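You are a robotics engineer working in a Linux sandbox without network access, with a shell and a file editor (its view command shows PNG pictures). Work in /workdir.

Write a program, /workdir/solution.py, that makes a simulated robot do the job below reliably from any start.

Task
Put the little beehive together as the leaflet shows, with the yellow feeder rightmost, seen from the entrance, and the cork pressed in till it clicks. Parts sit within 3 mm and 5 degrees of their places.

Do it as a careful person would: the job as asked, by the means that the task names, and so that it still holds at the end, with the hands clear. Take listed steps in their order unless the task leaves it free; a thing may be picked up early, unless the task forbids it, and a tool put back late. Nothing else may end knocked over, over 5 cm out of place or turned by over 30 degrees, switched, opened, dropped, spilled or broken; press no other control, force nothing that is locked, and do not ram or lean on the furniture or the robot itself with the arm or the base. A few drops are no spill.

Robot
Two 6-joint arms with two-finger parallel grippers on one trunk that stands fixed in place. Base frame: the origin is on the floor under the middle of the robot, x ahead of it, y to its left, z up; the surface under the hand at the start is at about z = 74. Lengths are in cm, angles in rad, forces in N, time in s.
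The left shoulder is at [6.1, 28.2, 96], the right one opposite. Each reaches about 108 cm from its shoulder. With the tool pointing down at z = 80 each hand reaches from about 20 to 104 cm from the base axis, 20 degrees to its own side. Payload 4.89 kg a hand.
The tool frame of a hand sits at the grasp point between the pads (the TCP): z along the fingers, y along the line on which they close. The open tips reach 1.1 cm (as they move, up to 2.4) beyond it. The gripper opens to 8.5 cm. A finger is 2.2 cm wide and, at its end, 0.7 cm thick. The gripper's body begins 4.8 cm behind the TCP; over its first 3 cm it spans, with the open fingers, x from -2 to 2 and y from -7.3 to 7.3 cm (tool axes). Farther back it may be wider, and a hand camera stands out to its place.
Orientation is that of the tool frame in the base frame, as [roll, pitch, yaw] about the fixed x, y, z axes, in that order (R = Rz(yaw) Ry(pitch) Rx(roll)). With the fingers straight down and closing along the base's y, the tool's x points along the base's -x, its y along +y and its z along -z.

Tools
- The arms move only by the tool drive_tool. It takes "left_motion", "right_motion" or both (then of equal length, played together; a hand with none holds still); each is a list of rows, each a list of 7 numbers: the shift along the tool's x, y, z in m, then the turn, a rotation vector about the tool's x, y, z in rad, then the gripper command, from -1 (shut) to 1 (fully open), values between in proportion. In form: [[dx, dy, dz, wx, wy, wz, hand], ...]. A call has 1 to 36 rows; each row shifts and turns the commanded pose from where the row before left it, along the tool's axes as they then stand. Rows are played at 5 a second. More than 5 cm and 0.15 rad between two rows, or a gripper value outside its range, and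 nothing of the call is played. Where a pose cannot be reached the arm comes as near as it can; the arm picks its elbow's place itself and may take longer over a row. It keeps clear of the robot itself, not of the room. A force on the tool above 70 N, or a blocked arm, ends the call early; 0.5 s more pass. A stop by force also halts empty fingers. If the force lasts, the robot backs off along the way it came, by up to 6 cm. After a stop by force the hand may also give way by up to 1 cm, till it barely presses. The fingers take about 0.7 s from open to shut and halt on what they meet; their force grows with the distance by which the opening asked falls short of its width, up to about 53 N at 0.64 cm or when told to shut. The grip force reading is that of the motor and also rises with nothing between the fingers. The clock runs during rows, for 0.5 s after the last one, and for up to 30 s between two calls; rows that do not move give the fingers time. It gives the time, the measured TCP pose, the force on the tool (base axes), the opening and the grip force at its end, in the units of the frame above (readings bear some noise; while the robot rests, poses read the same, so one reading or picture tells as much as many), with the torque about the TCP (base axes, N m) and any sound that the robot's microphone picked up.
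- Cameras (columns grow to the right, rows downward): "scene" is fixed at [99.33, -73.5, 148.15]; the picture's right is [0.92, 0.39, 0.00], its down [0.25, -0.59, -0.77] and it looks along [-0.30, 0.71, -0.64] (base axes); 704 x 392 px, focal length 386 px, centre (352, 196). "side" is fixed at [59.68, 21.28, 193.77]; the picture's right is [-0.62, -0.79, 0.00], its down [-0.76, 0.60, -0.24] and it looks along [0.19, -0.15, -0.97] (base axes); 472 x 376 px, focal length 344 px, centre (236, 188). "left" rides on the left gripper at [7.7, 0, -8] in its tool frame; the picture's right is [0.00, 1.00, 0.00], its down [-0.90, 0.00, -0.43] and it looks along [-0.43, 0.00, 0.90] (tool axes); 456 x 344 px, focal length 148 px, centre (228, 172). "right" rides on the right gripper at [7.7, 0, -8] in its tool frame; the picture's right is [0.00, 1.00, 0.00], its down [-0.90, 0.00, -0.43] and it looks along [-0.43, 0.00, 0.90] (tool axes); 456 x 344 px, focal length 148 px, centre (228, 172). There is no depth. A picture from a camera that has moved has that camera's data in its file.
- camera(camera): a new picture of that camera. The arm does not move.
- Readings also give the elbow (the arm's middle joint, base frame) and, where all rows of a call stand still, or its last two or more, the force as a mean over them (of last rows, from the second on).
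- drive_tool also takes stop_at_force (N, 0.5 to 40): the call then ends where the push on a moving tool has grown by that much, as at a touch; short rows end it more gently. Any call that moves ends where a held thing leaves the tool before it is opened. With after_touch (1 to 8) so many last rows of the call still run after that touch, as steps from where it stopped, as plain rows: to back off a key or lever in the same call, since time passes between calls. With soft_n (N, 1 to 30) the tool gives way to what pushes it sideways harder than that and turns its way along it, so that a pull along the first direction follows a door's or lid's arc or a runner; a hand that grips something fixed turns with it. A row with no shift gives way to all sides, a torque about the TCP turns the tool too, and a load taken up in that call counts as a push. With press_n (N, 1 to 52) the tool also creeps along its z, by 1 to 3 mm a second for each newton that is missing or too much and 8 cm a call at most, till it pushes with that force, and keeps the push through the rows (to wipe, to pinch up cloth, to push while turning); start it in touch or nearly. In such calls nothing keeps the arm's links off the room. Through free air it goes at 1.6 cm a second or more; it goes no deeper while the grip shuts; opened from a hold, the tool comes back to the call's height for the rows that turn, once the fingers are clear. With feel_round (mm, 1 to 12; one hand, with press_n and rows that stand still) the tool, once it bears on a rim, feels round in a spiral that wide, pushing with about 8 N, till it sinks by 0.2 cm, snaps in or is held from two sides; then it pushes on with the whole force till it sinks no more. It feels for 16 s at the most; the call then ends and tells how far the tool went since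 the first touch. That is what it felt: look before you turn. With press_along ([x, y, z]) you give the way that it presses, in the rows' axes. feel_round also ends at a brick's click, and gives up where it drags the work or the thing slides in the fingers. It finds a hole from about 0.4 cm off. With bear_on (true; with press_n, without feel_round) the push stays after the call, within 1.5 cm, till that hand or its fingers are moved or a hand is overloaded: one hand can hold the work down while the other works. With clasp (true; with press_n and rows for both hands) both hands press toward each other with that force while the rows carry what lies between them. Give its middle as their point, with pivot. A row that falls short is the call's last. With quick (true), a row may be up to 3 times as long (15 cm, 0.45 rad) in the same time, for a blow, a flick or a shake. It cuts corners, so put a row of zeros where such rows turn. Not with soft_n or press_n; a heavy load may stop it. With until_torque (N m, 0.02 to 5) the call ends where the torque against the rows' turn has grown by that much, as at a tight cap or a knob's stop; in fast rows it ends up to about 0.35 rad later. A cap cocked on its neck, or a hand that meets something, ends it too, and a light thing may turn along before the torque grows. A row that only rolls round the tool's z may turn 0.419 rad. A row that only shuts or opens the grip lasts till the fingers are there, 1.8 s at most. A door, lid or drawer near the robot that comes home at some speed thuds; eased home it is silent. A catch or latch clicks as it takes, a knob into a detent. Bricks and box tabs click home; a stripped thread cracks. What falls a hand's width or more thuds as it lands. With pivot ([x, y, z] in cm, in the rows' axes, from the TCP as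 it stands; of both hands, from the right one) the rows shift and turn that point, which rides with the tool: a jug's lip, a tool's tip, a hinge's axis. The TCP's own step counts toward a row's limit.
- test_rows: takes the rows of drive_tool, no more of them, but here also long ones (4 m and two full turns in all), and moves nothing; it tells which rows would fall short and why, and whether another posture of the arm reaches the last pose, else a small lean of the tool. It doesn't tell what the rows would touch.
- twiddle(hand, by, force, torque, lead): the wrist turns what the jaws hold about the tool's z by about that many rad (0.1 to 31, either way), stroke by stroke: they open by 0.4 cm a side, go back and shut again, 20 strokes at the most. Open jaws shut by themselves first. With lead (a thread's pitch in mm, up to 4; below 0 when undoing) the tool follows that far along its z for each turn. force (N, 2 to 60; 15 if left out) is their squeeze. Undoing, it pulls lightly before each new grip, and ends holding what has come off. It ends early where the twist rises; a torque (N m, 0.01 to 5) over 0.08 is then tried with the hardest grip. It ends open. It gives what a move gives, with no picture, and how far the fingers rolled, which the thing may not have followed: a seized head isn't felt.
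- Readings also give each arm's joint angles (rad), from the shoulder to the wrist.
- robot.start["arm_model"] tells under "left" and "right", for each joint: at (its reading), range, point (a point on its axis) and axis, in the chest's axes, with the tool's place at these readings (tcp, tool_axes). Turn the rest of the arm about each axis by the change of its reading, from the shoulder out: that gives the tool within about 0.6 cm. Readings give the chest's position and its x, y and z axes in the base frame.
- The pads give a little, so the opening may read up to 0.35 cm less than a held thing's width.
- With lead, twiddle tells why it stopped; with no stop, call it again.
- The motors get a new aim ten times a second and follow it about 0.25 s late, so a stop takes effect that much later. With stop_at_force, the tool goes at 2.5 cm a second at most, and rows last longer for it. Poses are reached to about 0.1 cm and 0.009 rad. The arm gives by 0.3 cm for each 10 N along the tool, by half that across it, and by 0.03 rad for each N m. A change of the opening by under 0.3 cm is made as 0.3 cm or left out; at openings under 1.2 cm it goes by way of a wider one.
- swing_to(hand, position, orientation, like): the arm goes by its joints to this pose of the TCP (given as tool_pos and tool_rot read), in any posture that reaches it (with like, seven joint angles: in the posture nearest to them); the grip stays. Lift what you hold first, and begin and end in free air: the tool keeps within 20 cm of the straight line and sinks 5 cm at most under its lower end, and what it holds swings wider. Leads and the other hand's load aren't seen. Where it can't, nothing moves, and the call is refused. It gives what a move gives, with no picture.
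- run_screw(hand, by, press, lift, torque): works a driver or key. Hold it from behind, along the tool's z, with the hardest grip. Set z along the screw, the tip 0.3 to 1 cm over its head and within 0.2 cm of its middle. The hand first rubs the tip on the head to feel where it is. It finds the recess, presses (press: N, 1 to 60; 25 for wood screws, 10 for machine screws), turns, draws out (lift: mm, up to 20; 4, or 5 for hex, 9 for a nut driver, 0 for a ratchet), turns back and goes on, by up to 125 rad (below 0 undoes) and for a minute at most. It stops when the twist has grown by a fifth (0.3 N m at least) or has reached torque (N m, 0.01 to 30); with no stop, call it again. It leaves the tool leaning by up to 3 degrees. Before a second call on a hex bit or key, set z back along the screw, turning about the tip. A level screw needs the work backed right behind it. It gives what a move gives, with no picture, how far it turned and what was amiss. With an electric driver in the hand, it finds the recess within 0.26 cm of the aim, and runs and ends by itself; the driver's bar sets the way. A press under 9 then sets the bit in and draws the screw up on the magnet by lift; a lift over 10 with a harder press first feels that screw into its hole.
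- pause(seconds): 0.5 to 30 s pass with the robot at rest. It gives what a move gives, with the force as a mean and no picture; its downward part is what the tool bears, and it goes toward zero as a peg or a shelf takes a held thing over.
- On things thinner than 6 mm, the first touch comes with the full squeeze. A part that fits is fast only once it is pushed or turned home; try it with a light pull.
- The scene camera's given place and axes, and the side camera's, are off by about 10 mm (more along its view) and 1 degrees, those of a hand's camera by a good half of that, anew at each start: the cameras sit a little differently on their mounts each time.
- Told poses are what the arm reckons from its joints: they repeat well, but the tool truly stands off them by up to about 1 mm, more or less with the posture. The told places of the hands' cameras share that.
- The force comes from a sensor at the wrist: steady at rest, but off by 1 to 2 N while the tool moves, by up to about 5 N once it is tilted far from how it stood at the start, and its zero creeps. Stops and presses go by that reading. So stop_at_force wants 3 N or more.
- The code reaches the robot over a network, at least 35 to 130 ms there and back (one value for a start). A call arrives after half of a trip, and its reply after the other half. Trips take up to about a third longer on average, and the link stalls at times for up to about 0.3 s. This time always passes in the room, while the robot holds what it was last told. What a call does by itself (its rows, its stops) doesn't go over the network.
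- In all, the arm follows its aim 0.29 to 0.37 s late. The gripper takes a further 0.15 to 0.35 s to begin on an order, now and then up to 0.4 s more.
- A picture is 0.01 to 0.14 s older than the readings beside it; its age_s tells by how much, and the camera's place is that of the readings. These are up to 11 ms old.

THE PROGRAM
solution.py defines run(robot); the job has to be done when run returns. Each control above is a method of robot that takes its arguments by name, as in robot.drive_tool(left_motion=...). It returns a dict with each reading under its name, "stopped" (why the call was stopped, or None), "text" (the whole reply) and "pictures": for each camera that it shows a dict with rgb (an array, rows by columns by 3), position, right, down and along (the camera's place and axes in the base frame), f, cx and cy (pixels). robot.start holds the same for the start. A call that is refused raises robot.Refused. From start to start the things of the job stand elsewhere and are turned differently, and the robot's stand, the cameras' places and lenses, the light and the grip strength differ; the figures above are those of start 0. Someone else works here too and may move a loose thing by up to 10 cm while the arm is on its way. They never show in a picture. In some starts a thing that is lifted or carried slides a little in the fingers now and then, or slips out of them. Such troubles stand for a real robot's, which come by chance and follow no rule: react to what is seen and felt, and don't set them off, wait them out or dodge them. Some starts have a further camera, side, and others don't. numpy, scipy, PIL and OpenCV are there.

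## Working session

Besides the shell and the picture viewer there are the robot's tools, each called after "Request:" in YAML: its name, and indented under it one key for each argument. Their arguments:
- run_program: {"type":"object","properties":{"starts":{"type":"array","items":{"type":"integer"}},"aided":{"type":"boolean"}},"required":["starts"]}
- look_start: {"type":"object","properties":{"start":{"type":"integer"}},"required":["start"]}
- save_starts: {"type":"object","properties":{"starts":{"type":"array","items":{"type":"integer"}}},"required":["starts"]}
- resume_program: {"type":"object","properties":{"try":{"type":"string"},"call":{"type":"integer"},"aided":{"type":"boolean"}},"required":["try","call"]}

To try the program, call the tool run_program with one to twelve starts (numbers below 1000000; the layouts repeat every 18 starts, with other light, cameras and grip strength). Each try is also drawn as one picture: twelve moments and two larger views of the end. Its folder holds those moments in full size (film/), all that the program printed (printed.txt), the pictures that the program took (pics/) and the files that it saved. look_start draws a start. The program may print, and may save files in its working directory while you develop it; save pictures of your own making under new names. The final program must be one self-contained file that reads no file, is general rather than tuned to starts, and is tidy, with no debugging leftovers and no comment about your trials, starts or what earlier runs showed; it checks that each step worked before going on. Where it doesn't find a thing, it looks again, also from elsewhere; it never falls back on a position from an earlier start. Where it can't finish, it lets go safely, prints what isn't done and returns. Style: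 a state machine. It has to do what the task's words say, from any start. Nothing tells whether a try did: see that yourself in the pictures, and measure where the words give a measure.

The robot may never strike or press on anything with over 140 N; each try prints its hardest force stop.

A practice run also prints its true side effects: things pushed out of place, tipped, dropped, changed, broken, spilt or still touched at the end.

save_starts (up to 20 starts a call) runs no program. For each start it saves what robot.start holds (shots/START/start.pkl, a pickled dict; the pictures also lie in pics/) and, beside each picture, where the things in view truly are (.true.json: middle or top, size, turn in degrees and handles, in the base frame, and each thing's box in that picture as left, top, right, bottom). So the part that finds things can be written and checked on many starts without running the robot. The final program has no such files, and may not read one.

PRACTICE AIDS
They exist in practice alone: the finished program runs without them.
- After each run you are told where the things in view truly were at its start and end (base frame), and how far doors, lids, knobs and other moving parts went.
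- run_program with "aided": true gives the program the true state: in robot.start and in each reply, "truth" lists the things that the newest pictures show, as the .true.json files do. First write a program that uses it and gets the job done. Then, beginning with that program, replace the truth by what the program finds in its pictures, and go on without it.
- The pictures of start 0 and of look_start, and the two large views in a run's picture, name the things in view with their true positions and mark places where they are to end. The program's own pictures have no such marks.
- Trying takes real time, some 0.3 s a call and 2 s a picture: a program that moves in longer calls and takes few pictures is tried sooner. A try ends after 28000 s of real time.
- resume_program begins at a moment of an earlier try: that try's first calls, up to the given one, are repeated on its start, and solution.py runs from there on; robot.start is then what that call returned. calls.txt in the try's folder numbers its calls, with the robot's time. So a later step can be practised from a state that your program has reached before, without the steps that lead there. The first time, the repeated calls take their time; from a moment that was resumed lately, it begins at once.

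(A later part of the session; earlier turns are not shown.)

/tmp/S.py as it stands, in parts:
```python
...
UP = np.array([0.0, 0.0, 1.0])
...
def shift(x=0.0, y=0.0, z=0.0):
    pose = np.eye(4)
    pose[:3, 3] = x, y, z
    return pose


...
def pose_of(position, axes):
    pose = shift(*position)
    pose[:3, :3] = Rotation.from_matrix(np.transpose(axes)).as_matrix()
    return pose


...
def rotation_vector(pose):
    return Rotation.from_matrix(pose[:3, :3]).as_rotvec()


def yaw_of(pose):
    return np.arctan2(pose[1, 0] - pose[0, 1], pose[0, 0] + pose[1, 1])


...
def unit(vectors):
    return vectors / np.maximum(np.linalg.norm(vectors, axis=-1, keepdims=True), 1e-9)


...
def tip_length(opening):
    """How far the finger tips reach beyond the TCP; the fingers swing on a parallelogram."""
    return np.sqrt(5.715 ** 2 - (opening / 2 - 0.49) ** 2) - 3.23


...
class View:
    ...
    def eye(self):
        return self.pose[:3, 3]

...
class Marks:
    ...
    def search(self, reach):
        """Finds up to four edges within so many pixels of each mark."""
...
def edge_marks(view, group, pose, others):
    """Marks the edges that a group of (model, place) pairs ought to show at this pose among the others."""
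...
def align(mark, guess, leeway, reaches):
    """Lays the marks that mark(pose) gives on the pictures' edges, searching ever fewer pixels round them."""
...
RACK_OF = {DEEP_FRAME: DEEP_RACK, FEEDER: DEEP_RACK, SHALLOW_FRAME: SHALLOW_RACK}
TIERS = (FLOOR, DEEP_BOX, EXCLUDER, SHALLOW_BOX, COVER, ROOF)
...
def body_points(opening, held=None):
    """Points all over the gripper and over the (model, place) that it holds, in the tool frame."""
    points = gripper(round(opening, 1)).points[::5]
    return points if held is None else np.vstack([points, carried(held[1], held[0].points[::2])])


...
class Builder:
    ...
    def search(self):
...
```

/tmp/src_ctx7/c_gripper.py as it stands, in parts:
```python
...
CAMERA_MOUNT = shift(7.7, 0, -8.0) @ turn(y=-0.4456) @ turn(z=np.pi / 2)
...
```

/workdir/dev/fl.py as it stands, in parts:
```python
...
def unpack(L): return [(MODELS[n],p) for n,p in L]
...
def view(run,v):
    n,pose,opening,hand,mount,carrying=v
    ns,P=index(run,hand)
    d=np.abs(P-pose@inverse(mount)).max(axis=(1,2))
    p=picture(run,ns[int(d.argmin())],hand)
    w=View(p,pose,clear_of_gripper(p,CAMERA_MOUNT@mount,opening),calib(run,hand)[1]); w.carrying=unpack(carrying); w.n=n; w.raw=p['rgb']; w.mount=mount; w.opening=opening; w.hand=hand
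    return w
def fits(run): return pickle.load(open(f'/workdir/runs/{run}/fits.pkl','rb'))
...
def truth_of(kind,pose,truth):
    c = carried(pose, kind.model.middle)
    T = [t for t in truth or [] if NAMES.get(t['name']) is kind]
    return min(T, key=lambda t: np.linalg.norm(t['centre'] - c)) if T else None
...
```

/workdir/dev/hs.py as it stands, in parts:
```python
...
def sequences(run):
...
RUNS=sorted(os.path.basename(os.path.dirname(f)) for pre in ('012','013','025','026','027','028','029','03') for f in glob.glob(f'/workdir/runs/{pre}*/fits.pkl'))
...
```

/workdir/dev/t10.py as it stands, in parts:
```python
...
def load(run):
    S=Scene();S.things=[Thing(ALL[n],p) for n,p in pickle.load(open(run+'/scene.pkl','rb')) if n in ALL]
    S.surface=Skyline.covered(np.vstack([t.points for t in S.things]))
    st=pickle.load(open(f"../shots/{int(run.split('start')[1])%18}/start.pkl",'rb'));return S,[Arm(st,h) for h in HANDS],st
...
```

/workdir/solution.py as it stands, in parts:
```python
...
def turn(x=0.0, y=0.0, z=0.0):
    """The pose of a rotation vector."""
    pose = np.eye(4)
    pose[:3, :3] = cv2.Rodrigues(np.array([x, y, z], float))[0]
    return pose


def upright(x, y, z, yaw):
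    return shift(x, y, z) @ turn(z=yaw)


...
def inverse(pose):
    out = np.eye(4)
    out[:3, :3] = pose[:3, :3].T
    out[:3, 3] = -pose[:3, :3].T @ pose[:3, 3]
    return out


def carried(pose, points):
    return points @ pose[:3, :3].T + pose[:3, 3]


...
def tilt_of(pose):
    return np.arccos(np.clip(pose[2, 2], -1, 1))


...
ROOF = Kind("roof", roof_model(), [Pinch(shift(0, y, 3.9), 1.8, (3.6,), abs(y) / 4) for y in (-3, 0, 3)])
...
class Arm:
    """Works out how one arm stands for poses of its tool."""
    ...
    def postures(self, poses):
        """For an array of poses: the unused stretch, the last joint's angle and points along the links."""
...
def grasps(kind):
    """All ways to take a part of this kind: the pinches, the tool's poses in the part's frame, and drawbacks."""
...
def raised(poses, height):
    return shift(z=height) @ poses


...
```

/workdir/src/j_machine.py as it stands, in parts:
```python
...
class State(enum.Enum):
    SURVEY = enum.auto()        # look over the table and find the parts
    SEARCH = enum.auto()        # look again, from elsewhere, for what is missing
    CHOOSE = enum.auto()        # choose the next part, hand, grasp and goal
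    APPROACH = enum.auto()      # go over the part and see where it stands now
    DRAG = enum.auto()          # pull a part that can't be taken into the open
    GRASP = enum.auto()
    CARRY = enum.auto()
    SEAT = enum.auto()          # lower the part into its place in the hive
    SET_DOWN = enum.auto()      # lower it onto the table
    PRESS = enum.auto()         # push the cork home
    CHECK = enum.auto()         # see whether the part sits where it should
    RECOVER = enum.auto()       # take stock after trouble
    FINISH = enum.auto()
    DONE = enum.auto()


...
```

```bash
cd /workdir && grep -n "leant" runs/012_start43/trace.txt runs/026_start73/trace.txt | cut -c1-220; ls runs/026_start79 runs/026_start79/film | head -40; head -c 600 runs/026_start79/calls.txt; grep -n "^479\|^ *479" runs/026_start79/calls.txt | cut -c1-600; cat dev/kin.py | head -60
```

```text
runs/012_start43/trace.txt:1039:    #384 t619 l rows 35 {'stop_at_force': 4} [74.36, -11.09, 80.6] w 3.6 F [-0.2, -0.7, -0.2] T [0.1, -0.01, 0.01] the left forearm leant on something, up to 11 N
runs/012_start43/trace.txt:1043:    #386 t621 l rows 2  [74.34, -11.09, 80.62] w 1.8 F [-1.1, 0.3, 0.0] T [-0.11, -0.18, -0.02] the left forearm leant on something, up to 6 N
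runs/012_start43/trace.txt:1044:    #387 t628 l rows 35 {'stop_at_force': 14} [74.38, -11.1, 95.77] w 1.8 F [-0.4, -1.1, -3.4] T [0.24, -0.03, 0.02] the left forearm leant on something, up to 4 N
runs/026_start73/trace.txt:876:    #345 t578 r rows 8 {'stop_at_force': 5.0} [69.2, 21.73, 83.21] w 1.79 F [0.6, 2.1, -0.5] T [-0.26, 0.06, -0.11] the right forearm leant on something, up to 5 N
runs/026_start73/trace.txt:877:    #346 t580 r rows 2  [69.19, 21.74, 83.18] w 3.36 F [0.7, 1.8, -0.3] T [-0.23, 0.07, -0.09] the right forearm leant on something, up to 6 N
runs/026_start73/trace.txt:878:    #347 t582 r rows 8 {'stop_at_force': 8} [69.23, 21.76, 86.1] w 3.36 F [1.2, 1.6, -1.1] T [-0.19, 0.1, -0.09] the right forearm leant on something, up to 5 N
runs/026_start79:
calib_left.pkl
calib_right.pkl
calls.txt
film
film.png
fits.pkl
pics
printed.txt
search.pkl
solution.py
trace.txt

runs/026_start79/film:
00_0s.png
01_22s.png
02_73s.png
03_110s.png
04_141s.png
05_182s.png
06_232s.png
07_289s.png
08_360s.png
09_502s.png
10_620s.png
11_765s.png
1 0.1 s camera
2 2.4 s drive_tool
3 3.5 s drive_tool
4 5.5 s drive_tool
5 5.6 s camera
6 7.5 s drive_tool
7 7.6 s camera
8 10.6 s drive_tool
9 10.7 s camera
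10 12.4 s drive_tool
11 12.5 s camera
12 13.7 s camera
13 15.8 s drive_tool
14 16.9 s drive_tool
15 19.9 s drive_tool
16 20.0 s camera
17 21.6 s drive_tool
18 21.7 s camera
19 24.9 s drive_tool
20 25.0 s camera
21 26.8 s drive_tool
22 26.9 s camera
23 61.7 s drive_tool
24 63.6 s drive_tool
25 63.7 s camera
26 64.8 s drive_tool
27 67.1 s drive_tool
28 67.2 s camera
29 69.0 s drive_tool
30 70.9 s drive_tool
31 71.0 s camera
32 73.0 s drive_t479:479 730.7 s drive_tool
import numpy as np, pickle
from scipy.spatial.transform import Rotation as Rot
def rotm(a,t):
    K=np.array([[0,-a[2],a[1]],[a[2],0,-a[0]],[-a[1],a[0],0]])
    return np.eye(3)+np.sin(t)*K+(1-np.cos(t))*K@K
class Arm:
    def __init__(s,start,h):
        m=start['arm_model'][h]
        s.at=np.array(m['at']); s.rng=np.array(m['range']); s.pt=np.array(m['point']); s.ax=np.array(m['axis'])
        s.tcp=np.array(m['tcp']); s.R=np.array(m['tool_axes']).T
        s.c=np.array(start['chest position']); s.C=np.array(start['chest axes']).T
        s.idx=[i for i in range(7) if np.linalg.norm(s.ax[i])>0.5]
    def fk(s,q):
        R=s.C.copy(); t=s.c.copy(); pts=[];axs=[]
        for i in s.idx:
            pts.append(R@s.pt[i]+t); axs.append(R@s.ax[i])
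            Ri=rotm(s.ax[i]/np.linalg.norm(s.ax[i]),q[i]-s.at[i])
            t=t+R@(s.pt[i]-Ri@s.pt[i]); R=R@Ri
        return R@s.tcp+t,R@s.R,np.array(pts),np.array(axs)
    def ik(s,p,R,q0,it=60):
        q=np.array(q0,float)
        for k in range(it):
            pp,RR,pts,axs=s.fk(q)
            e=np.r_[p-pp,20*Rot.from_matrix(R@RR.T).as_rotvec()]
            if np.linalg.norm(e)<0.01: break
            J=np.vstack([np.cross(axs,pp-pts).T,20*axs.T])
            d=np.linalg.solve(J.T@J+0.5*np.eye(6),J.T@e)
            d*=min(1,0.3/np.abs(d).max())
            q[s.idx]+=d; q=np.clip(q,s.rng[:,0],s.rng[:,1])
        return q,np.linalg.norm(e)
if __name__=='__main__':
    import sys; sys.path.insert(0,'/workdir/dev')
    from base0 import down
    st=pickle.load(open('/workdir/shots/0/start.pkl','rb'))
    a=Arm(st,'right')
    print(a.fk([0.202, 1.066, 0.0, 0.433, 2.098, 1.689, 0.166])[:2], down(0,35))
    for pitch in (0,10,20,30,45,60,80,90):
        out=[]
        for y,z in ((-42,80),(-30,80),(-12,80),(0,80),(10,80),(-12,90),(-12,100),(0,110),(10,110)):
            q=a.at; best=0
            for x in np.arange(70,125,1.0):
                q,e=a.ik(np.array([x,y,z]),down(0,pitch),q)
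                if e<0.1 and q[3]>0.2: best=x
                else: break
            out.append((y,z,best))
        print(pitch,[(y,z,int(b)) for y,z,b in out])
```

```bash
cd /workdir/dev && export OMP_NUM_THREADS=1 OPENBLAS_NUM_THREADS=1 && grep -n "^== " ../runs/026_start73/trace.txt | sed -n '1,40p' | cut -c1-200 | awk -F: '$1>800 && $1<900'; grep -n "^== " ../runs/012_start43/trace.txt | tail -1 | cut -c1-250; cat > l1.py <<'E'
import sys; sys.path.insert(0,'/workdir')
from solution import *
import pickle
st=pickle.load(open('/workdir/shots/7/start.pkl','rb'))
print(st['arm_model']['left'])
arm=Arm(st,'left')
print(arm.offset,arm.forearm_offset,arm.link,arm.wrist,arm.upper_arm,arm.forearm)
roof=upright(74.57,-14.59,74.04,0.0)
pin,places,_=grasps(ROOF)
hive=upright(84.17,6.13,74,np.pi/2)
for p,g in zip(pin,places):
    if abs(p.tips[1,3]+3)<0.1 and abs(np.degrees(tilt_of(g@turn(y=np.pi)))-20)<1:
        T=roof@g
        if abs(T[1,3]+16.56)<0.3:
            for dz in (0,4):
                s,r,L=arm.postures(raised(T,dz))
                print(T[:3,3],s,r); 
                for l in L:
                    out=np.abs(carried(inverse(hive),l)-[0,0,14.3])-[8.8,7,14.3]
                    print(l,np.linalg.norm(np.maximum(out,0)).round(2))
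E
python3 l1.py
```

```text
813:== shallow frame at [101.43  -9.84  74.03  -2.6    0.02 168.24] right lean 20 cant 22 pinch [0.  0.  5.6] w1.8 open 3.4/2.2 cost 3.7 -> hive [ 74.67   4.97  91.74   0.04  -0.06 105.36] attempt 1
1030:== roof at [ 74.42 -14.45  74.11   0.03   0.03  -0.08] left lean 10 cant 0 Pinch(x=0, y=3, bottom=3.9, heading=0, width=1.8, openings=(3.6,), drawback=0.75) open 3.6/3.6 cost 1.9 -> hive [ 83.97   6.34 101.08   0.22   0.05  89.15] attempt 1
{'at': [0.0843, -0.05952, 0.0, 1.8675, 1.80729, 1.57132, 0.08395], 'range': [[-2.96706, 2.96706], [-1.65806, 1.95477], [0.0, 0.0], [0.03491, 2.86234], [-1.15192, 4.76475], [-2.96706, 2.96706], [-3.05433, 3.05433]], 'point': [[6.0, 42.0, 0.0], [4.84, 28.25, 0.0], [4.84, 28.25, 0.0], [3.42, 41.52, 42.42], [41.39, 38.3, 33.22], [40.32, 25.65, 33.22], [50.28, 24.81, 23.21]], 'axis': [[0.0, 0.0, -1.0], [0.0843, 0.9964, 0.0], [0.0, 0.0, 0.0], [0.0843, 0.9964, 0.0], [-0.0843, -0.9964, 0.0], [0.9964, -0.0843, -0.0005], [0.0004, -0.0005, 1.0]], 'slides': [False, False, False, False, False, False, False], 'tcp': [50.27, 24.82, 9.01], 'tool_axes': [[-1.0, 0.0004, 0.0004], [0.0004, 1.0, 0.0005], [-0.0004, 0.0005, -1.0]]}
-13.397964000000002 -0.7033030000000023 9.999559475873147 [ -0.    -0.   -24.21] 42.49388572868314 39.199559431816525
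[ 74.57 -16.75  80.64] 7.2771977270373895 -1.0684250147536334
[ 74.57 -10.18  98.69] 7.95
[ 74.57  -8.47 103.38] 6.41
[ 65.81  -3.95 101.74] 11.44
[ 68.72   1.69 101.74] 8.45
[ 71.63   7.33 101.74] 5.54
[ 65.13  10.69 104.55] 12.2
[ 58.62  14.05 107.36] 19.15
[ 74.57 -16.75  80.64] 6.861924865052586 -1.0684250147536334
[ 74.57 -10.18 102.69] 7.95
[ 74.57  -8.47 107.38] 7.96
[ 65.81  -3.95 105.74] 11.86
[ 68.72   1.69 105.74] 9.02
[ 71.63   7.33 105.74] 6.37
[ 64.97  10.77 108.06] 13.36
[ 58.32  14.21 110.37] 20.39
[ 74.57 -16.75  80.64] 7.280819019403538 2.073069499459317
[ 74.57 -10.17  98.68] 7.94
[ 74.57  -8.46 103.38] 6.4
[ 65.81  -3.94 101.73] 11.43
[ 68.72   1.7  101.73] 8.45
[ 71.63   7.34 101.73] 5.54
[ 65.13  10.7  104.55] 12.2
[ 58.62  14.06 107.36] 19.15
[ 74.57 -16.75  80.64] 6.86566690809677 2.073069499459317
[ 74.57 -10.17 102.68] 7.94
[ 74.57  -8.46 107.38] 7.95
[ 65.81  -3.94 105.73] 11.86
[ 68.72   1.7  105.73] 9.01
[ 71.63   7.34 105.73] 6.37
[ 64.97  10.78 108.05] 13.36
[ 58.32  14.21 110.37] 20.39
```

View /workdir/runs/026_start79/film/09_502s.png

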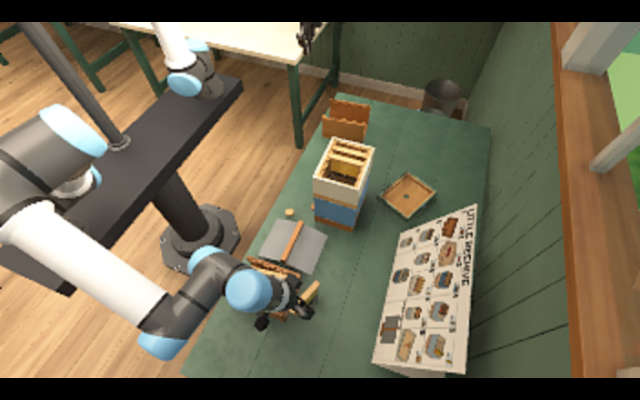

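```bash
cd /workdir/dev && cat hs.py h3.py; cat t46.py; cat drift.py
```

```text
"""in-hand sequences of debug runs"""
from fl import *
import re
def sequences(run):
    F=fits(run); seqs=[]; n=0; state=None; cur=None; by={}
    for a,b in zip(F,F[1:]):
        if a['reaches']==(3,2) and len(a['group'])==1 and len(a['views'])==1 and b['n']==a['n'] and abs((a['guess']-b['guess'])[2,3]-0.5)<0.02: by.setdefault(a['n'],a)
    seen=set()
    for l in open(f'/workdir/runs/{run}/trace.txt'):
        m=re.match(r'([A-Z_]+) #(\d+)',l)
        if m: state=m[1]
        m=re.match(r'== (.*) at .* lean (\d+) cant (\d+)',l)
        if m: cur=dict(run=run,kind=KINDS[m[1]],lean=int(m[2]),cant=int(m[3]),looks=[],line=l); seqs.append(cur)
        m=re.search(r'fit #(\d+)',l)
        if m and int(m[1]) in by and int(m[1]) not in seen and cur:
            seen.add(int(m[1])); f=by[int(m[1])]; v=f['views'][0]
            tool=v[1]@inverse(v[4])@inverse(CAMERA_MOUNT)
            cur['looks'].append(dict(f=f,state=state,tool=tool,n=f['n']))
    seqs=[s for s in seqs if s['looks']]
    for s in seqs:
        s['hold']=inverse(s['looks'][0]['tool'])@s['looks'][0]['f']['guess']
        for k in s['looks']:
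            p=k['tool']@s['hold']; t=truth_of(s['kind'],p,k['f']['truth'])
            k['err']=k['tilt']=None
            if t and np.linalg.norm(t['centre']-carried(p,s['kind'].model.middle))<4:
                k['err']=(t['centre']-carried(p,s['kind'].model.middle))@turn(z=yaw_of(p))[:3,:3]; k['tilt']=t['tilt']-np.degrees(tilt_of(p))
    return seqs
RUNS=sorted(os.path.basename(os.path.dirname(f)) for pre in ('012','013','025','026','027','028','029','03') for f in glob.glob(f'/workdir/runs/{pre}*/fits.pkl'))
if __name__=='__main__':
    N=0; L=0
    for run in RUNS:
        for s in sequences(run):
            N+=1; L+=len(s['looks']); ok=[k for k in s['looks'] if k['err'] is not None][:5]
            if any(np.abs(k['err']).max()>0.33 or abs(k['tilt'])>2.2 for k in ok):
                off=carried(s['hold'],s['kind'].model.middle)[0]
                print(run[:3],run[9:],s['kind'].name[:9],f"l{s['lean']} c{s['cant']} off{off:.1f} #{ok[0]['n']}",' '.join(f"{k['state'][0]}({k['err'][0]:.1f} {k['err'][1]:.1f} {k['err'][2]:.1f} {k['tilt']:.0f})" for k in ok).replace('-0.0','0').replace('0.0','0').replace('0.','.'))
    print(N,L)
import pickle,numpy as np,collections
R=pickle.load(open('/tmp/h1.pkl','rb'))
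def bad(e,t): return np.abs(e).max()>0.33 or abs(t)>2.5
f=lambda a:' '.join(f'{x:.1f}' for x in a).replace('-0.0','0').replace('0.0','0').replace('0.','.')
for r in R:
    if not bad(r['err'],r['tilt']):
        H=r['H']; out=[]
        for k in ['slid','turn']+['all']*(r['cant']>0 and 'all' in H):
            if bad(H[k]['err'],H[k]['tilt']) and H[k]['match']>H['firm']['match']+0.06: out.append(f"{k[0]}{H[k]['match']:.2f}({f(H[k]['err'])} {H[k]['tilt']:.0f})")
        if out: print(r['run'][9:],r['n'],r['kind'][:9],r['state'][0],r['i'],f"c{r['cant']} lv{r['lever']:.1f} true({f(r['err'])} {r['tilt']:.0f}) F{H['firm']['match']:.2f} s{H['slid']['match']:.2f}",*out)
by=collections.defaultdict(list)
for r in R:
    if not bad(r['err'],r['tilt']): by[r['kind']].append((r['H']['firm']['match'],max(h['match'] for h in r['H'].values()),r['H']['firm']['extent']))
for k,v in by.items():
    v=np.array(v); print(k,len(v),'firm',np.percentile(v[:,0],[0,2,10,50]).round(2),'best',np.percentile(v[:,1],[0,2,10]).round(2),'extent',np.percentile(v[:,2],[0,10,50]).round())
from s3 import *
for run in sys.argv[1:]:
    sc,th,pl=state(run); t0=time.time(); p=pl.dragging(th)
    print(run,th.kind.name,th.middle,p and (p.side,round(p.cost,1),(p.goal-th.pose)[:3,3],np.degrees(tilt_of(th.pose@p.taking))),round(time.time()-t0))
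    if p:
        th.pose=p.goal
        if th.kind in (BLOCK,CORK): th.pose=upright(*th.middle[:2],74,0.3)@rests(th.kind)[5 if th.kind is BLOCK else 1]
        for k in range(3):
            t0=time.time(); p=pl.staging(th,sc.floor.pose); print('   plan',p and (p.side,p.pinch.width,round(p.cost,1),p.goal[:3,3],p.goal[2,:3]),round(time.time()-t0))
            if not p: break
            th.pose=p.goal
            if not th.tipped: break
from fl import *
import re
order=['hive floor','deep hive box','queen excluder','shallow hive box','inner cover','hive roof']
for run in sys.argv[1:]:
    F=fits(run); marks=[]; n=0
    for l in open(f'/workdir/runs/{run}/trace.txt'):
        m=re.search(r'#(\d+)',l)
        if m: n=int(m[1])
        m=re.match(r'  CHECKED (.*?) m ',l)
        if m: marks.append((n,m[1]))
    last={}; out=[]; k=0
    for n,name in marks:
        while k<len(F) and F[k]['n']<=n:
            for t in F[k]['truth'] or []:
                c=np.array(t['centre'][:2],float)
                if t['name']=='hive floor':
                    a=np.radians(t['yaw']); c=c+1.5*np.array([-np.sin(a),np.cos(a)])
                last[t['name']]=c
            k+=1
        if name in ('deep box','queen excluder','shallow box','inner cover','cork','roof'):
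            upto={'deep box':1,'queen excluder':2,'shallow box':3,'inner cover':4,'cork':4,'roof':5}[name]
            out.append(name[:4]+' '+' '.join('%d,%d'%tuple(np.rint(10*(last[o]-last[order[0]]))) for o in order[1:upto+1]))
    print(run[-2:],' | '.join(out))
```

```bash
cd /workdir/dev && export OMP_NUM_THREADS=1 OPENBLAS_NUM_THREADS=1 && cat > h4.py <<'E'
from hs import *
import multiprocessing as mp
def pads_of(tool,width):
    across=tool[:3,1]; up=unit(UP-across*across[2])
    return pose_of(carried(tool,np.array([0,0,tip_length(width)-0.7])),[across,np.cross(up,across),up])
def slipped(view, kind, pose, pads, others, canted):
    place = inverse(pads) @ pose
    give = np.array((0.1, 0.1, 0.1, 0.01, 0.01, 0.01) if kind in TIERS else (0.02, 0.02, 0.03, 0.002, 0.002, 0.003))
    def trial(drop, more, reaches):
        found = align(lambda at: [edge_marks(view, [(kind.model, place)], at, others)], pads @ shift(z=-drop), give + more, reaches)
        return found.match, inverse(pads) @ found.pose
    firm, _ = trial(0, 0, (3, 2))
    options = [(max(firm, 0.3), np.eye(4),'f')]
    lever = abs(carried(place, kind.model.middle)[1])
    match, move = trial(0.45, [0, 0, 0.5, 0, 0, 0], (12, 5, 2))
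    if move[2, 3] < -0.27:
        options.append((match - 0.08 - 0.3 * max(-move[2, 3] - 0.7, 0), shift(z=move[2, 3]),'s'))
    if kind in RACK_OF and lever>1:
        match, move = trial(0.45, [0, 0, 0.5, 0.02 + 0.06 * lever, 0, 0], (12, 5, 2))
        if move[2, 3] < -0.15:
            options.append((match - 0.14 - 0.3 * max(-move[2, 3] - 0.7, 0), shift(z=move[2, 3]) @ turn(x=rotation_vector(move)[0]),'p'))
    if canted:
        match, move = trial(0, [0, 0, 0.1, 0, 0.13, 0], (12, 5, 2))
        options.append((match - 0.07, turn(y=rotation_vector(move)[1]),'r'))
    best=max(options, key=lambda each: each[0])
    return pads @ best[1] @ place, best[2], firm, best[0]
def work(run):
    out=[]
    for s in sequences(run):
        kind=s['kind']; hold=s['hold']; rows=[]; seat=0
        for i,k in enumerate(s['looks'][:6]):
            seat+=k['state'] in ('SEAT','PRESS','SET_DOWN')
            if seat>(1 if kind in RACK_OF else 2): break
            v=view(run,k['f']['views'][0]); v.carrying=[]; others=unpack(k['f']['others']); pose=k['tool']@hold
            p,how,firm,best=slipped(v,kind,pose,pads_of(k['tool'],v.opening),others,s['cant']>0 and kind in RACK_OF)
            hold=inverse(k['tool'])@p
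            if k['err'] is None: continue
            t=truth_of(kind,p,k['f']['truth'])
            err=(t['centre']-carried(p,kind.model.middle))@turn(z=yaw_of(p))[:3,:3]; tilt=t['tilt']-np.degrees(tilt_of(p))
            rows.append((k['n'],k['state'][0],how,firm,best,err,tilt,k['err'],k['tilt']))
        if rows: out.append((run,kind.name,s['cant'],rows))
    return out
if __name__=='__main__':
    with mp.Pool(2) as P: R=sum(P.map(work,RUNS,1),[])
    pickle.dump(R,open('/tmp/h4.pkl','wb'))
    bad=lambda e,t: np.abs(e).max()>0.33 or abs(t)>2.5
    f=lambda a:' '.join(f'{x:.1f}' for x in a).replace('-0.0','0').replace('0.0','0').replace('0.','.')
    C=np.zeros((2,2),int)
    for run,name,cant,rows in R:
        r=rows[-1]; C[int(bad(r[7],r[8])),int(bad(r[5],r[6]))]+=1
        if bad(r[5],r[6]): print(run[9:],r[0],name[:9],f'c{cant}',''.join(x[2] for x in rows),f'true({f(r[7])} {r[8]:.0f}) left({f(r[5])} {r[6]:.0f})',f'{r[3]:.2f} {r[4]:.2f}')
    print(C)
E
time python3 h4.py
```

```text
50 226 queen exc c0 ffff true(-.1 0 -.3 -1) left(-.1 0 -.3 -1) 0.48 0.48
55 339 shallow f c22 sf true(.3 .3 -.3 5) left(.3 .3 .4 5) 0.59 0.59
61 273 shallow f c0 f true(.1 .4 0 -0) left(.1 .4 0 -0) 0.57 0.57
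61 298 shallow f c0 fff true(.1 .5 .1 2) left(.1 .5 .1 2) 0.62 0.62
63 149 deep fram c0 fff true(0 -.3 .2 3) left(0 -.3 .2 3) 0.55 0.55
83 279 shallow f c0 fsf true(0 .1 -.7 3) left(0 .1 -.4 3) 0.73 0.73
83 678 cork c0 ff true(-.2 -.1 .3 6) left(-.2 -.1 .3 6) 0.39 0.39
[[450   0]
 [ 19   7]]
real	1m3.916s
user	1m54.604s
sys	0m6.380s
```

```bash
cd /workdir && cat runs/026_start74/printed.txt | cut -c1-200 | head -20; grep -n "meet the robot" runs/*/trace.txt | cut -c1-330 | awk -F: '!s[$1]++'; N=$(grep -n "meet the robot" runs/026_start74/trace.txt | head -1 | cut -d: -f1); sed -n "$((N-22)),$((N+12))p" runs/026_start74/trace.txt | grep -v "fit #" | sed 's/  */ /g' | cut -c1-260
```

```text
#88 carry TROUBLE Trouble('the deep frame left the fingers')
#115 found deep frame [71.2 28.6 77.1] up [-0.95 -0.29  0.08] err [-0.06  0.18 -0.14] yaw 68.6 tilt 85.6/88
#115 turn deep frame to [97. 54. 79.] up [ 0.  -1.   0.1] cost 14
#130 set_down TROUBLE Trouble('the left arm fell short of its pose')
#131 recover TROUBLE Trouble('the left arm fell short of its pose')
#132 recover TROUBLE Trouble('the left arm fell short of its pose')
#133 recover TROUBLE Trouble('the left arm fell short of its pose')
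#134 recover TROUBLE Trouble('the left arm fell short of its pose')
#135 recover TROUBLE Trouble('the left arm fell short of its pose')
#136 recover TROUBLE Trouble('the left arm fell short of its pose')
#137 recover TROUBLE Trouble('the left arm fell short of its pose')
#138 recover TROUBLE Trouble('the left arm fell short of its pose')
#139 recover TROUBLE Trouble('the left arm fell short of its pose')
#140 recover TROUBLE Trouble('the left arm fell short of its pose')
#141 recover TROUBLE Trouble('the left arm fell short of its pose')
#142 recover TROUBLE Trouble('the left arm fell short of its pose')
#143 recover TROUBLE Trouble('the left arm fell short of its pose')
#144 recover TROUBLE Trouble('the left arm fell short of its pose')
#145 recover TROUBLE Trouble('the left arm fell short of its pose')
#146 recover TROUBLE Trouble('the left arm fell short of its pose')
runs/026_start74/trace.txt:439:    #127 t272 l rows 12  [88.39, 51.98, 95.01] w 1.22 F [-2.1, 0.6, 1.3] T [-0.3, -0.07, -0.29] left hand out of reach, approached as far as the arm can: row 11 (row 11: the arm would meet the robot's body; short by 0.4 cm and 0.017 rad)
 #116 t251 l rows 24 [67.67, 34.58, 88.97] w 8.51 F [-0.1, -0.8, 0.1] T [0.09, -0.03, -0.02]
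 #117 t253 l rows 2 [67.67, 34.57, 88.97] w 2.2 F [-0.1, -0.8, 0.5] T [0.11, -0.04, -0.03]
 locate deep frame True err [-0.01 0.02 -0.11] yaw 69.0 tilt 88.2/88
GRASP #118 real 413
 #119 t254 l rows 2 [67.63, 34.6, 88.96] w 2.2 F [-0.1, -0.6, 0.0] T [0.09, -0.01, -0.01]
 #120 t259 l rows 20 {'stop_at_force': 4} [67.53, 34.55, 80.79] w 2.2 F [0.0, -0.4, 0.4] T [0.06, 0.0, -0.01]
 locate deep frame True err [-0.01 0.02 0.03] yaw 68.6 tilt 86.7/88
 locate deep frame True err [-0.02 0.01 0.03] yaw 68.6 tilt 86.8/88
 #122 t261 l rows 2 {'stop_at_force': 4} [67.48, 34.5, 81.18] w 2.2 F [-0.2, -0.4, 0.2] T [0.07, -0.01, -0.02]
 #123 t262 l rows 2 [67.48, 34.5, 81.18] w 1.22 F [-0.2, -0.4, 0.4] T [0.07, -0.03, -0.02]
 #124 t268 l rows 24 {'stop_at_force': 14} [67.51, 34.45, 91.05] w 1.22 F [-0.2, -0.8, -0.3] T [0.13, -0.01, -0.03]
 hold [-0.01 0. -0. 0. -0.36 0. ] err [ 0.01 -0.03 0.02] yaw 66.6 tilt 87.0/88
CARRY #125 real 424
 #126 t269 l rows 2 [67.53, 34.44, 91.43] w 1.22 F [-0.5, -0.5, -0.1] T [0.1, -0.06, -0.02]
 #127 t272 l rows 12 [88.39, 51.98, 95.01] w 1.22 F [-2.1, 0.6, 1.3] T [-0.3, -0.07, -0.29] left hand out of reach, approached as far as the arm can: row 11 (row 11: the arm would meet the robot's body; short by 0.4 cm and 0.017 rad)
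SET_DOWN #127 real 427
 hold [-0.01 0. -0. 0. -0.36 0. ] err [-0.04 -0.09 0.04] yaw 1.4 tilt 83.2/83
 #129 t274 l rows 2 {'stop_at_force': 5.0} [88.39, 51.98, 94.95] w 1.22 F [-2.2, 0.6, 1.1] T [-0.27, -0.07, -0.28]
 #130 t274 l rows 18 {'stop_at_force': 5.0} [88.39, 51.99, 94.81] w 1.22 F [-2.3, 0.8, 0.9] T [-0.29, -0.07, -0.28] left hand out of reach, approached as far as the arm can: row 1 (row 1: the arm would meet the robot's body; short by 0.3 cm and 0.0 rad)
 TROUBLE Trouble('the left arm fell short of its pose')
RECOVER #130 real 430
 #131 t295 l rows 21 {'stop_at_force': 5.0} [88.39, 51.98, 94.81] w 1.22 F [-2.3, 0.9, 0.6] T [-0.25, -0.05, -0.29] left hand out of reach, approached as far as the arm can: row 1 (row 1: the arm would meet the robot's body; short by 0.4 cm and 0.0 rad)
 TROUBLE Trouble('the left arm fell short of its pose')
RECOVER #131 real 464
 #132 t296 l rows 21 {'stop_at_force': 5.0} [88.4, 51.99, 94.81] w 1.22 F [-2.1, 0.6, 0.6] T [-0.22, -0.04, -0.27] left hand out of reach, approached as far as the arm can: row 1 (row 1: the arm would meet the robot's body; short by 0.4 cm and 0.0 rad)
```

```bash
cd /workdir/dev && export OMP_NUM_THREADS=1 OPENBLAS_NUM_THREADS=1 && cat ../src/c_gripper.py | sed -n 1,46p; cat > l2.py <<'E'
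from fl import *
F=[f for f in fits('026_start74') if f['n']==128]; v=F[0]['views'][0]
tool=v[1]@inverse(v[4])@inverse(CAMERA_MOUNT); print(tool)
st=pickle.load(open('/workdir/shots/2/start.pkl','rb')); arm=Arm(st,'left')
s,r,L=arm.postures(tool); print(s,r,L)
end=L[4]; elbow=end+(L[6]-end)/0.4
def d(p):
    t=np.clip((p-end)@(elbow-end)/((elbow-end)@(elbow-end)),0,1); return np.linalg.norm(p-end-t[...,None]*(elbow-end),axis=-1)
print('elbow',elbow,'cam',d(carried(tool,np.array([7.7,0,-8.]))),[d(carried(tool,np.array([0,0,z]))).round(1) for z in (0,-5,-10,-15,-20,-24,-28)], d(carried(tool,body_points(1.2))).min())
E
python3 l2.py
```

```text
# -------------------------------------------------------------------------------------- gripper

FULL_OPENING = 8.5
CAMERA_MOUNT = shift(7.7, 0, -8.0) @ turn(y=-0.4456) @ turn(z=np.pi / 2)


def tip_length(opening):
    """How far the finger tips reach beyond the TCP; the fingers swing on a parallelogram."""
    return np.sqrt(5.715 ** 2 - (opening / 2 - 0.49) ** 2) - 3.23


def link(a, b, radius, half_width):
    """A flat bar with rounded ends between two (y, z) points."""
    rim = radius * np.array([[np.cos(k * np.pi / 4), np.sin(k * np.pi / 4)] for k in range(8)])
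    outline = np.vstack([rim + a, rim + b])
    return prism(outline[ConvexHull(outline).vertices], 0, -half_width, half_width)


def finger_solids(opening):
    """The solids of both fingers and their links, in the tool frame."""
    y, z = opening / 2, tip_length(opening)
    inner, outer = np.array([y + 0.78, z - 4.46]), np.array([y + 2.57, z - 5.11])
    swing = np.arctan2(3.76, 4.3) - np.arctan2(y - 0.49, z + 3.23)
    knuckle = np.array([3.06, -8.31]) + 3.18 * np.array([np.cos(swing - 0.13), np.sin(swing - 0.13)])
    one = [prism([(y, z), (y + 0.7, z), (y + 0.75, z - 3.75), (y, z - 3.75)], 0, -1.1, 1.1),
           prism([(y + 0.7, z - 0.55), (y + 1.32, z - 1.6), (y + 1.34, z - 3.75), (y + 0.7, z - 3.75)], 0, -0.75, 0.75),
           link(inner, outer, 0.6, 1.35), link(outer, knuckle, 0.6, 1.35),
           link(inner, (1.27, -7.66), 0.65, 1.95), link(knuckle, (3.06, -8.31), 0.6, 1.0)]
    return [solid for part in one for solid in mirrored(part, y=True)]


PALM = [box(-1.9, 1.9, -2.0, 2.0, -8.0, -4.8), lathe((3.0, -7.0), (3.75, -8.5), (3.75, -15.0), sides=12)]
FITTINGS = [box(-5.3, -3.5, -1.5, 1.5, -12.0, -8.3), carried(CAMERA_MOUNT, box(-1.9, 1.9, -1.9, 1.9, -2.8, 0.6)),
            box(3.5, 8.0, -0.6, 0.6, -12.5, -10.0)]
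FINGER_OUTLINE = np.array([  # straight stretches of the open gripper's outline on one side, as its camera sees it
    [(-1.013, -4.241, -2.593), (-1.047, -4.260, 0.424)], [(-0.707, -4.266, 0.940), (0.627, -4.240, 0.897)],
    [(0.736, -5.566, -0.521), (0.729, -5.585, -2.323)], [(1.231, -7.379, -4.156), (1.231, -7.230, -5.346)],
    [(0.718, -6.153, -3.268), (0.723, -6.649, -3.453)], [(1.043, -0.813, -4.984), (1.053, -1.401, -4.988)],
    [(1.040, -0.123, -5.161), (1.040, -0.627, -5.025)], [(0.764, -1.686, -5.114), (0.765, -1.975, -5.251)],
    [(0.799, -2.038, -5.313), (0.744, -2.274, -5.485)], [(1.760, -3.851, -5.793), (1.776, -3.373, -6.350)]])


@functools.cache
def gripper(opening):
    return Model(black=finger_solids(opening) + PALM + FITTINGS)
[[-0.11 -0.99 -0.04 88.37]
 [-0.31  0.    0.95 52.04]
 [-0.94  0.12 -0.31 94.93]
 [ 0.    0.    0.    1.  ]]
8.112478015204886 1.5523766758168822 [[ 89.06  33.78 100.85]
 [ 89.24  29.02 102.4 ]
 [ 79.3   28.97 103.39]
 [ 79.26  35.32 103.39]
 [ 79.23  41.68 103.39]
 [ 71.92  41.64 106.22]
 [ 64.6   41.6  109.04]]
elbow [ 42.66  41.49 117.52] cam 15.79617749761337 [np.float64(16.2), np.float64(12.9), np.float64(11.0), np.float64(11.1), np.float64(13.3), np.float64(16.0), np.float64(19.2)] 7.005294518213284
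```

View /workdir/runs/026_start74/film.png

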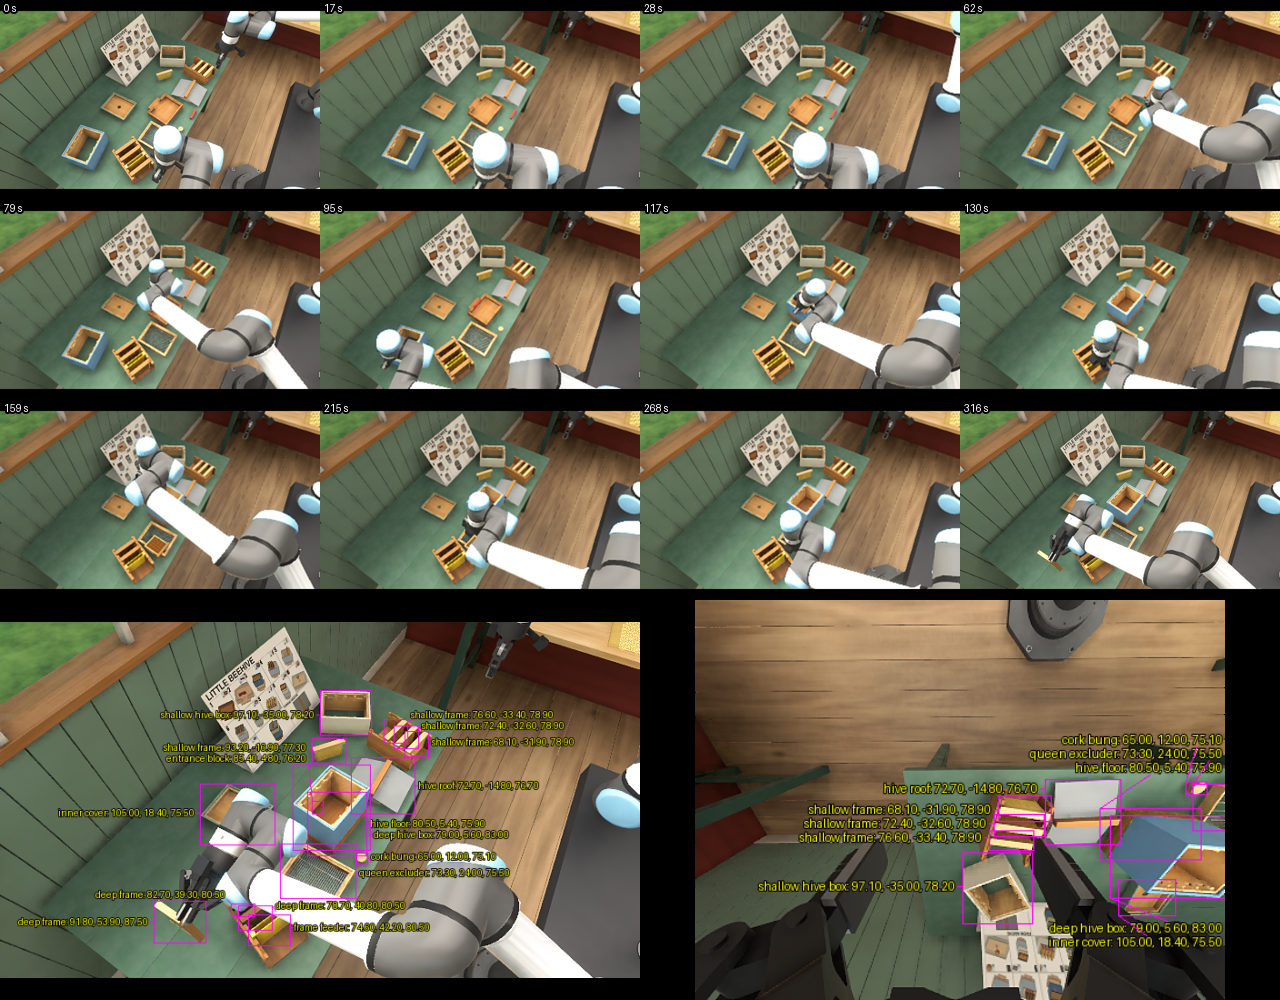

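```bash
cd /workdir/dev && export OMP_NUM_THREADS=1 OPENBLAS_NUM_THREADS=1 && python3 drift.py 026_start7{3,5,6,7,8,9} 026_start8{0,1,2} 2>&1 | cut -c1-220
```

```text
73 deep -2,1 | quee -1,0 -2,0 | shal -1,0 -2,0 -2,1 | inne -1,0 -1,1 -1,1 -1,1 | cork -1,0 -1,1 -1,1 -1,1 | roof -1,0 -2,0 -1,1 0,0 0,0
75 deep -1,0 | quee 0,1 -1,1 | shal 0,1 -1,2 0,3 | inne 0,1 -1,1 -1,1 0,2 | cork 0,1 -1,1 -1,1 0,2 | roof 0,1 -1,1 -1,1 -1,2 0,3
76 deep 0,0 | quee 1,0 1,0 | shal 1,0 1,0 2,0 | inne 1,0 2,0 3,0 3,0 | cork 1,0 2,0 3,0 3,0 | roof 1,0 1,0 2,0 3,0 3,1
77 deep 0,0 | quee 0,-1 -1,-1 | shal 0,-1 -1,-1 -2,-2 | inne 0,-1 -1,-2 -2,-3 -2,-3 | cork 0,-1 -1,-2 -2,-3 -2,-3 | roof -1,-1 -2,-2 -2,-3 -3,-2 -2,-2
78 deep 0,0 | quee 0,0 0,-1 | shal 0,0 -1,-1 -2,0 | inne 0,0 0,0 -1,0 -1,0 | cork 0,0 0,0 -1,0 -1,0 | roof 0,0 0,0 -1,0 -1,-1 -1,-1
79 deep 0,0 | quee 1,1 2,2 | shal 1,1 2,2 1,1 | inne 1,0 0,-1 0,-2 0,-2 | cork 1,0 0,-1 0,-2 0,-2 | roof 1,-1 2,-1 3,-2 4,-1 5,0
80 deep -1,1 | quee 0,0 0,0 | shal 0,0 0,0 1,0 | inne -1,1 0,1 0,0 1,0 | cork -1,1 0,1 0,0 1,0 | roof -1,1 0,1 1,0 2,-1 3,-1
81 deep 0,-1 | quee 0,-1 -1,-1 | shal 0,-1 -1,-1 -1,-1 | inne 0,-1 -1,0 -1,0 -2,0 | cork 0,-1 -1,0 -1,0 -2,0 | roof 0,-1 0,0 -1,0 -1,-1 -1,0
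82 deep 1,0 | quee 1,0 1,1 | shal 1,0 1,1 2,1 | inne 0,1 1,2 1,3 1,3 | cork 0,1 1,2 1,3 1,3 | roof 1,1 1,2 2,3 3,3 3,3
```

```bash
cat > /tmp/sim.py <<'E'
import numpy as np
r=np.random.default_rng(0); N=40000
def run(mode,c,push=0.08,sa=0.06):
    a=r.normal(0,sa,(2,N,2)); v=r.normal(0,0.06,(2,N,2)); top=np.zeros((N,2)); floor=np.zeros((N,2)); hist=[]; aim=None; worst=np.zeros(N); big=0
    i=np.arange(N)
    for k in range(5):
        h=(r.random(N)<0.3).astype(int)
        d=(r.random((N,1))<push)*r.normal(0,0.25,(N,2)); top+=d; floor+=d
        A=a[h,i]+r.normal(0,0.03,(N,2))
        seen=top+A+v[h,i]+r.normal(0,0.04,(N,2))
        if k==0 or mode=='none': aim=seen
        elif mode=='prev': aim=seen+np.clip(aim-seen,-c,c)
        elif mode=='mean': aim=seen+np.clip(np.mean(hist,0)-seen,-c,c)
        elif mode=='meanaim': aim=seen+np.clip(np.mean(aims,0)-seen,-c,c)
        if k==0: aims=[]
        hist.append(seen); aims.append(aim)
        e=aim-A+r.normal(0,0.06,(N,2))-top; big+=(np.abs(e).max(1)>0.33).mean()
        top=top+np.clip(e,-0.11,0.11); worst=np.maximum(worst,np.linalg.norm(top-floor,axis=1))
    print(mode,c,'median %.2f  >0.3: %.2f  >0.4: %.3f  misses/run %.3f'%(np.median(worst),(worst>0.3).mean(),(worst>0.4).mean(),big))
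for sa in (0.06,0.1):
  run('none',0,sa=sa)
  for m in ('prev','mean','meanaim'):
    for c in (0.08,0.12,0.2): run(m,c,sa=sa)
E
python3 /tmp/sim.py
```

```text
none 0 median 0.30  >0.3: 0.49  >0.4: 0.235  misses/run 0.004
prev 0.08 median 0.21  >0.3: 0.20  >0.4: 0.053  misses/run 0.003
prev 0.12 median 0.19  >0.3: 0.13  >0.4: 0.026  misses/run 0.006
prev 0.2 median 0.19  >0.3: 0.11  >0.4: 0.024  misses/run 0.025
mean 0.08 median 0.21  >0.3: 0.20  >0.4: 0.050  misses/run 0.003
mean 0.12 median 0.20  >0.3: 0.14  >0.4: 0.029  misses/run 0.006
mean 0.2 median 0.20  >0.3: 0.12  >0.4: 0.021  misses/run 0.031
meanaim 0.08 median 0.21  >0.3: 0.18  >0.4: 0.045  misses/run 0.003
meanaim 0.12 median 0.19  >0.3: 0.14  >0.4: 0.033  misses/run 0.006
meanaim 0.2 median 0.19  >0.3: 0.13  >0.4: 0.038  misses/run 0.028
none 0 median 0.30  >0.3: 0.49  >0.4: 0.234  misses/run 0.005
prev 0.08 median 0.22  >0.3: 0.22  >0.4: 0.058  misses/run 0.004
prev 0.12 median 0.20  >0.3: 0.15  >0.4: 0.030  misses/run 0.011
prev 0.2 median 0.20  >0.3: 0.14  >0.4: 0.030  misses/run 0.045
mean 0.08 median 0.22  >0.3: 0.22  >0.4: 0.057  misses/run 0.005
mean 0.12 median 0.21  >0.3: 0.16  >0.4: 0.035  misses/run 0.010
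mean 0.2 median 0.20  >0.3: 0.14  >0.4: 0.024  misses/run 0.047
meanaim 0.08 median 0.21  >0.3: 0.20  >0.4: 0.052  misses/run 0.004
meanaim 0.12 median 0.20  >0.3: 0.16  >0.4: 0.040  misses/run 0.010
meanaim 0.2 median 0.20  >0.3: 0.16  >0.4: 0.044  misses/run 0.046
```

```bash
cd /workdir && grep -h TROUBLE runs/0{12,13,25,26}_*/printed.txt | sed -e 's/^#[0-9]* //' -e 's/[0-9.]\+/N/g' | cut -c1-110 | sort | uniq -c | sort -rn | head -40; grep -l "floor has been\|hive isn't seen" runs/*/printed.txt; grep -n "LEAST_EXTENT =\|SURE_SCORE" src/f_search.py | head -3; python3 - <<'E'
import glob,re,numpy as np
for f in sorted(glob.glob('/workdir/runs/0[12]*/trace.txt')):
    last=None; n=0
    for l in open(f):
        m=re.search(r'#(\d+)',l)
        if m: n=int(m[1])
        m=re.match(r'\s+hive \[([^\]]*)\] (.*)',l)
        if m:
            p=np.array(m[1].split(),float)
            if last is not None and np.linalg.norm(p[:2]-last[:2])>1.5: print(f[14:25],n,last[[0,1,5]],p[[0,1,5]],m[2][:60])
            last=p
E
```

```text
     21 recover TROUBLE Trouble('the left arm fell short of its pose')
     11 carry TROUBLE Trouble('there is no way for the left arm')
      9 carry TROUBLE Trouble("the hive isn't seen where it stood")
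      7 carry TROUBLE Trouble('the deep frame left the fingers')
      5 grasp TROUBLE Trouble('the feeder left the fingers')
      5 grasp TROUBLE Trouble("the roof wasn't between the fingers")
      4 grasp TROUBLE Trouble('the deep frame left the fingers')
      4 carry TROUBLE Trouble('the shallow frame left the fingers')
      3 seat TROUBLE Trouble("the queen excluder doesn't go into its place")
      3 grasp TROUBLE Trouble("the shallow box wasn't between the fingers")
      3 grasp TROUBLE Trouble("the cork wasn't between the fingers")
      3 carry TROUBLE Trouble('the deep box left the fingers')
      3 carry TROUBLE Trouble('the cork left the fingers')
      2 seat TROUBLE Trouble('the left arm fell short of its pose')
      2 seat TROUBLE Trouble("the roof doesn't go into its place")
      2 seat TROUBLE Trouble("the hive isn't seen where it stood")
      2 seat TROUBLE Trouble("the deep frame doesn't go into its place")
      2 press TROUBLE Trouble("the cork isn't seen in the fingers")
      2 grasp TROUBLE Trouble('the left arm fell short of its pose')
      2 grasp TROUBLE Trouble("the shallow frame wasn't between the fingers")
      2 check TROUBLE Trouble("the roof doesn't sit in its place")
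      2 carry TROUBLE Trouble('the queen excluder left the fingers')
      2 carry TROUBLE Trouble("the cork isn't seen in the fingers")
      1 set_down TROUBLE Trouble('the left arm fell short of its pose')
      1 set_down TROUBLE Trouble("the shallow frame isn't seen in the fingers")
      1 set_down TROUBLE Trouble("the roof isn't seen in the fingers")
      1 seat TROUBLE Trouble("the shallow frame isn't seen in the fingers")
      1 seat TROUBLE Trouble("the shallow frame doesn't go into its place")
      1 seat TROUBLE Trouble("the shallow box doesn't go into its place")
      1 search TROUBLE Trouble('the right arm fell short of its pose')
      1 press TROUBLE Trouble('stopped in row N (right hand): the held thing left the tool; the commanded pose is now 
      1 grasp TROUBLE Trouble('the shallow frame left the fingers')
      1 grasp TROUBLE Trouble('the deep box left the fingers')
      1 grasp TROUBLE Trouble("the shallow frame isn't seen in the fingers")
      1 grasp TROUBLE Trouble("the entrance block wasn't between the fingers")
      1 grasp TROUBLE Trouble("the deep frame wasn't between the fingers")
      1 grasp TROUBLE Trouble("the cork isn't seen in the fingers")
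      1 check TROUBLE Trouble("the shallow frame isn't seen in its place")
      1 check TROUBLE Trouble("the hive isn't seen where it stood")
      1 check TROUBLE Trouble("the cork hasn't clicked")
runs/010_start20/printed.txt
runs/010_start28/printed.txt
runs/011_start0/printed.txt
runs/011_start28/printed.txt
runs/011_start3/printed.txt
runs/012_start36/printed.txt
runs/012_start46/printed.txt
runs/012_start47/printed.txt
runs/026_start72/printed.txt
runs/026_start73/printed.txt
6:SURE_SCORE, FAIR_SCORE, HINT_SCORE = 0.95, 0.8, 0.65      # of a sighting
7:LEAST_EXTENT = 150      # pixels of edges
012_start37 321 [ 7.5950e+01 -2.0000e-02  1.0446e+02] [73.93  1.09 15.67] err [-2.05  1.35  0.04] yaw -89.3 tilt 1.7/0
012_start37 324 [73.93  1.09 15.67] [7.578e+01 5.000e-02 1.048e+02] err [-0.03  0.1   0.27] yaw -0.2 tilt 0.6/0
026_start72 651 [86.17  7.07  5.02] [86.72  8.47  3.77] err [ 0.67  0.1  -0.2 ] yaw -0.2 tilt 0.5/4
026_start73 396 [7.5960e+01 4.0000e-02 1.0528e+02] [ 74.37 -10.05  57.07] err [ -1.62 -10.05   0.16] yaw -47.9 tilt 0.0/0
026_start73 565 [ 74.37 -10.05  57.07] [ 75.96   0.13 105.13] err [-0.01  0.06  0.01] yaw 0.1 tilt 0.2/0
```

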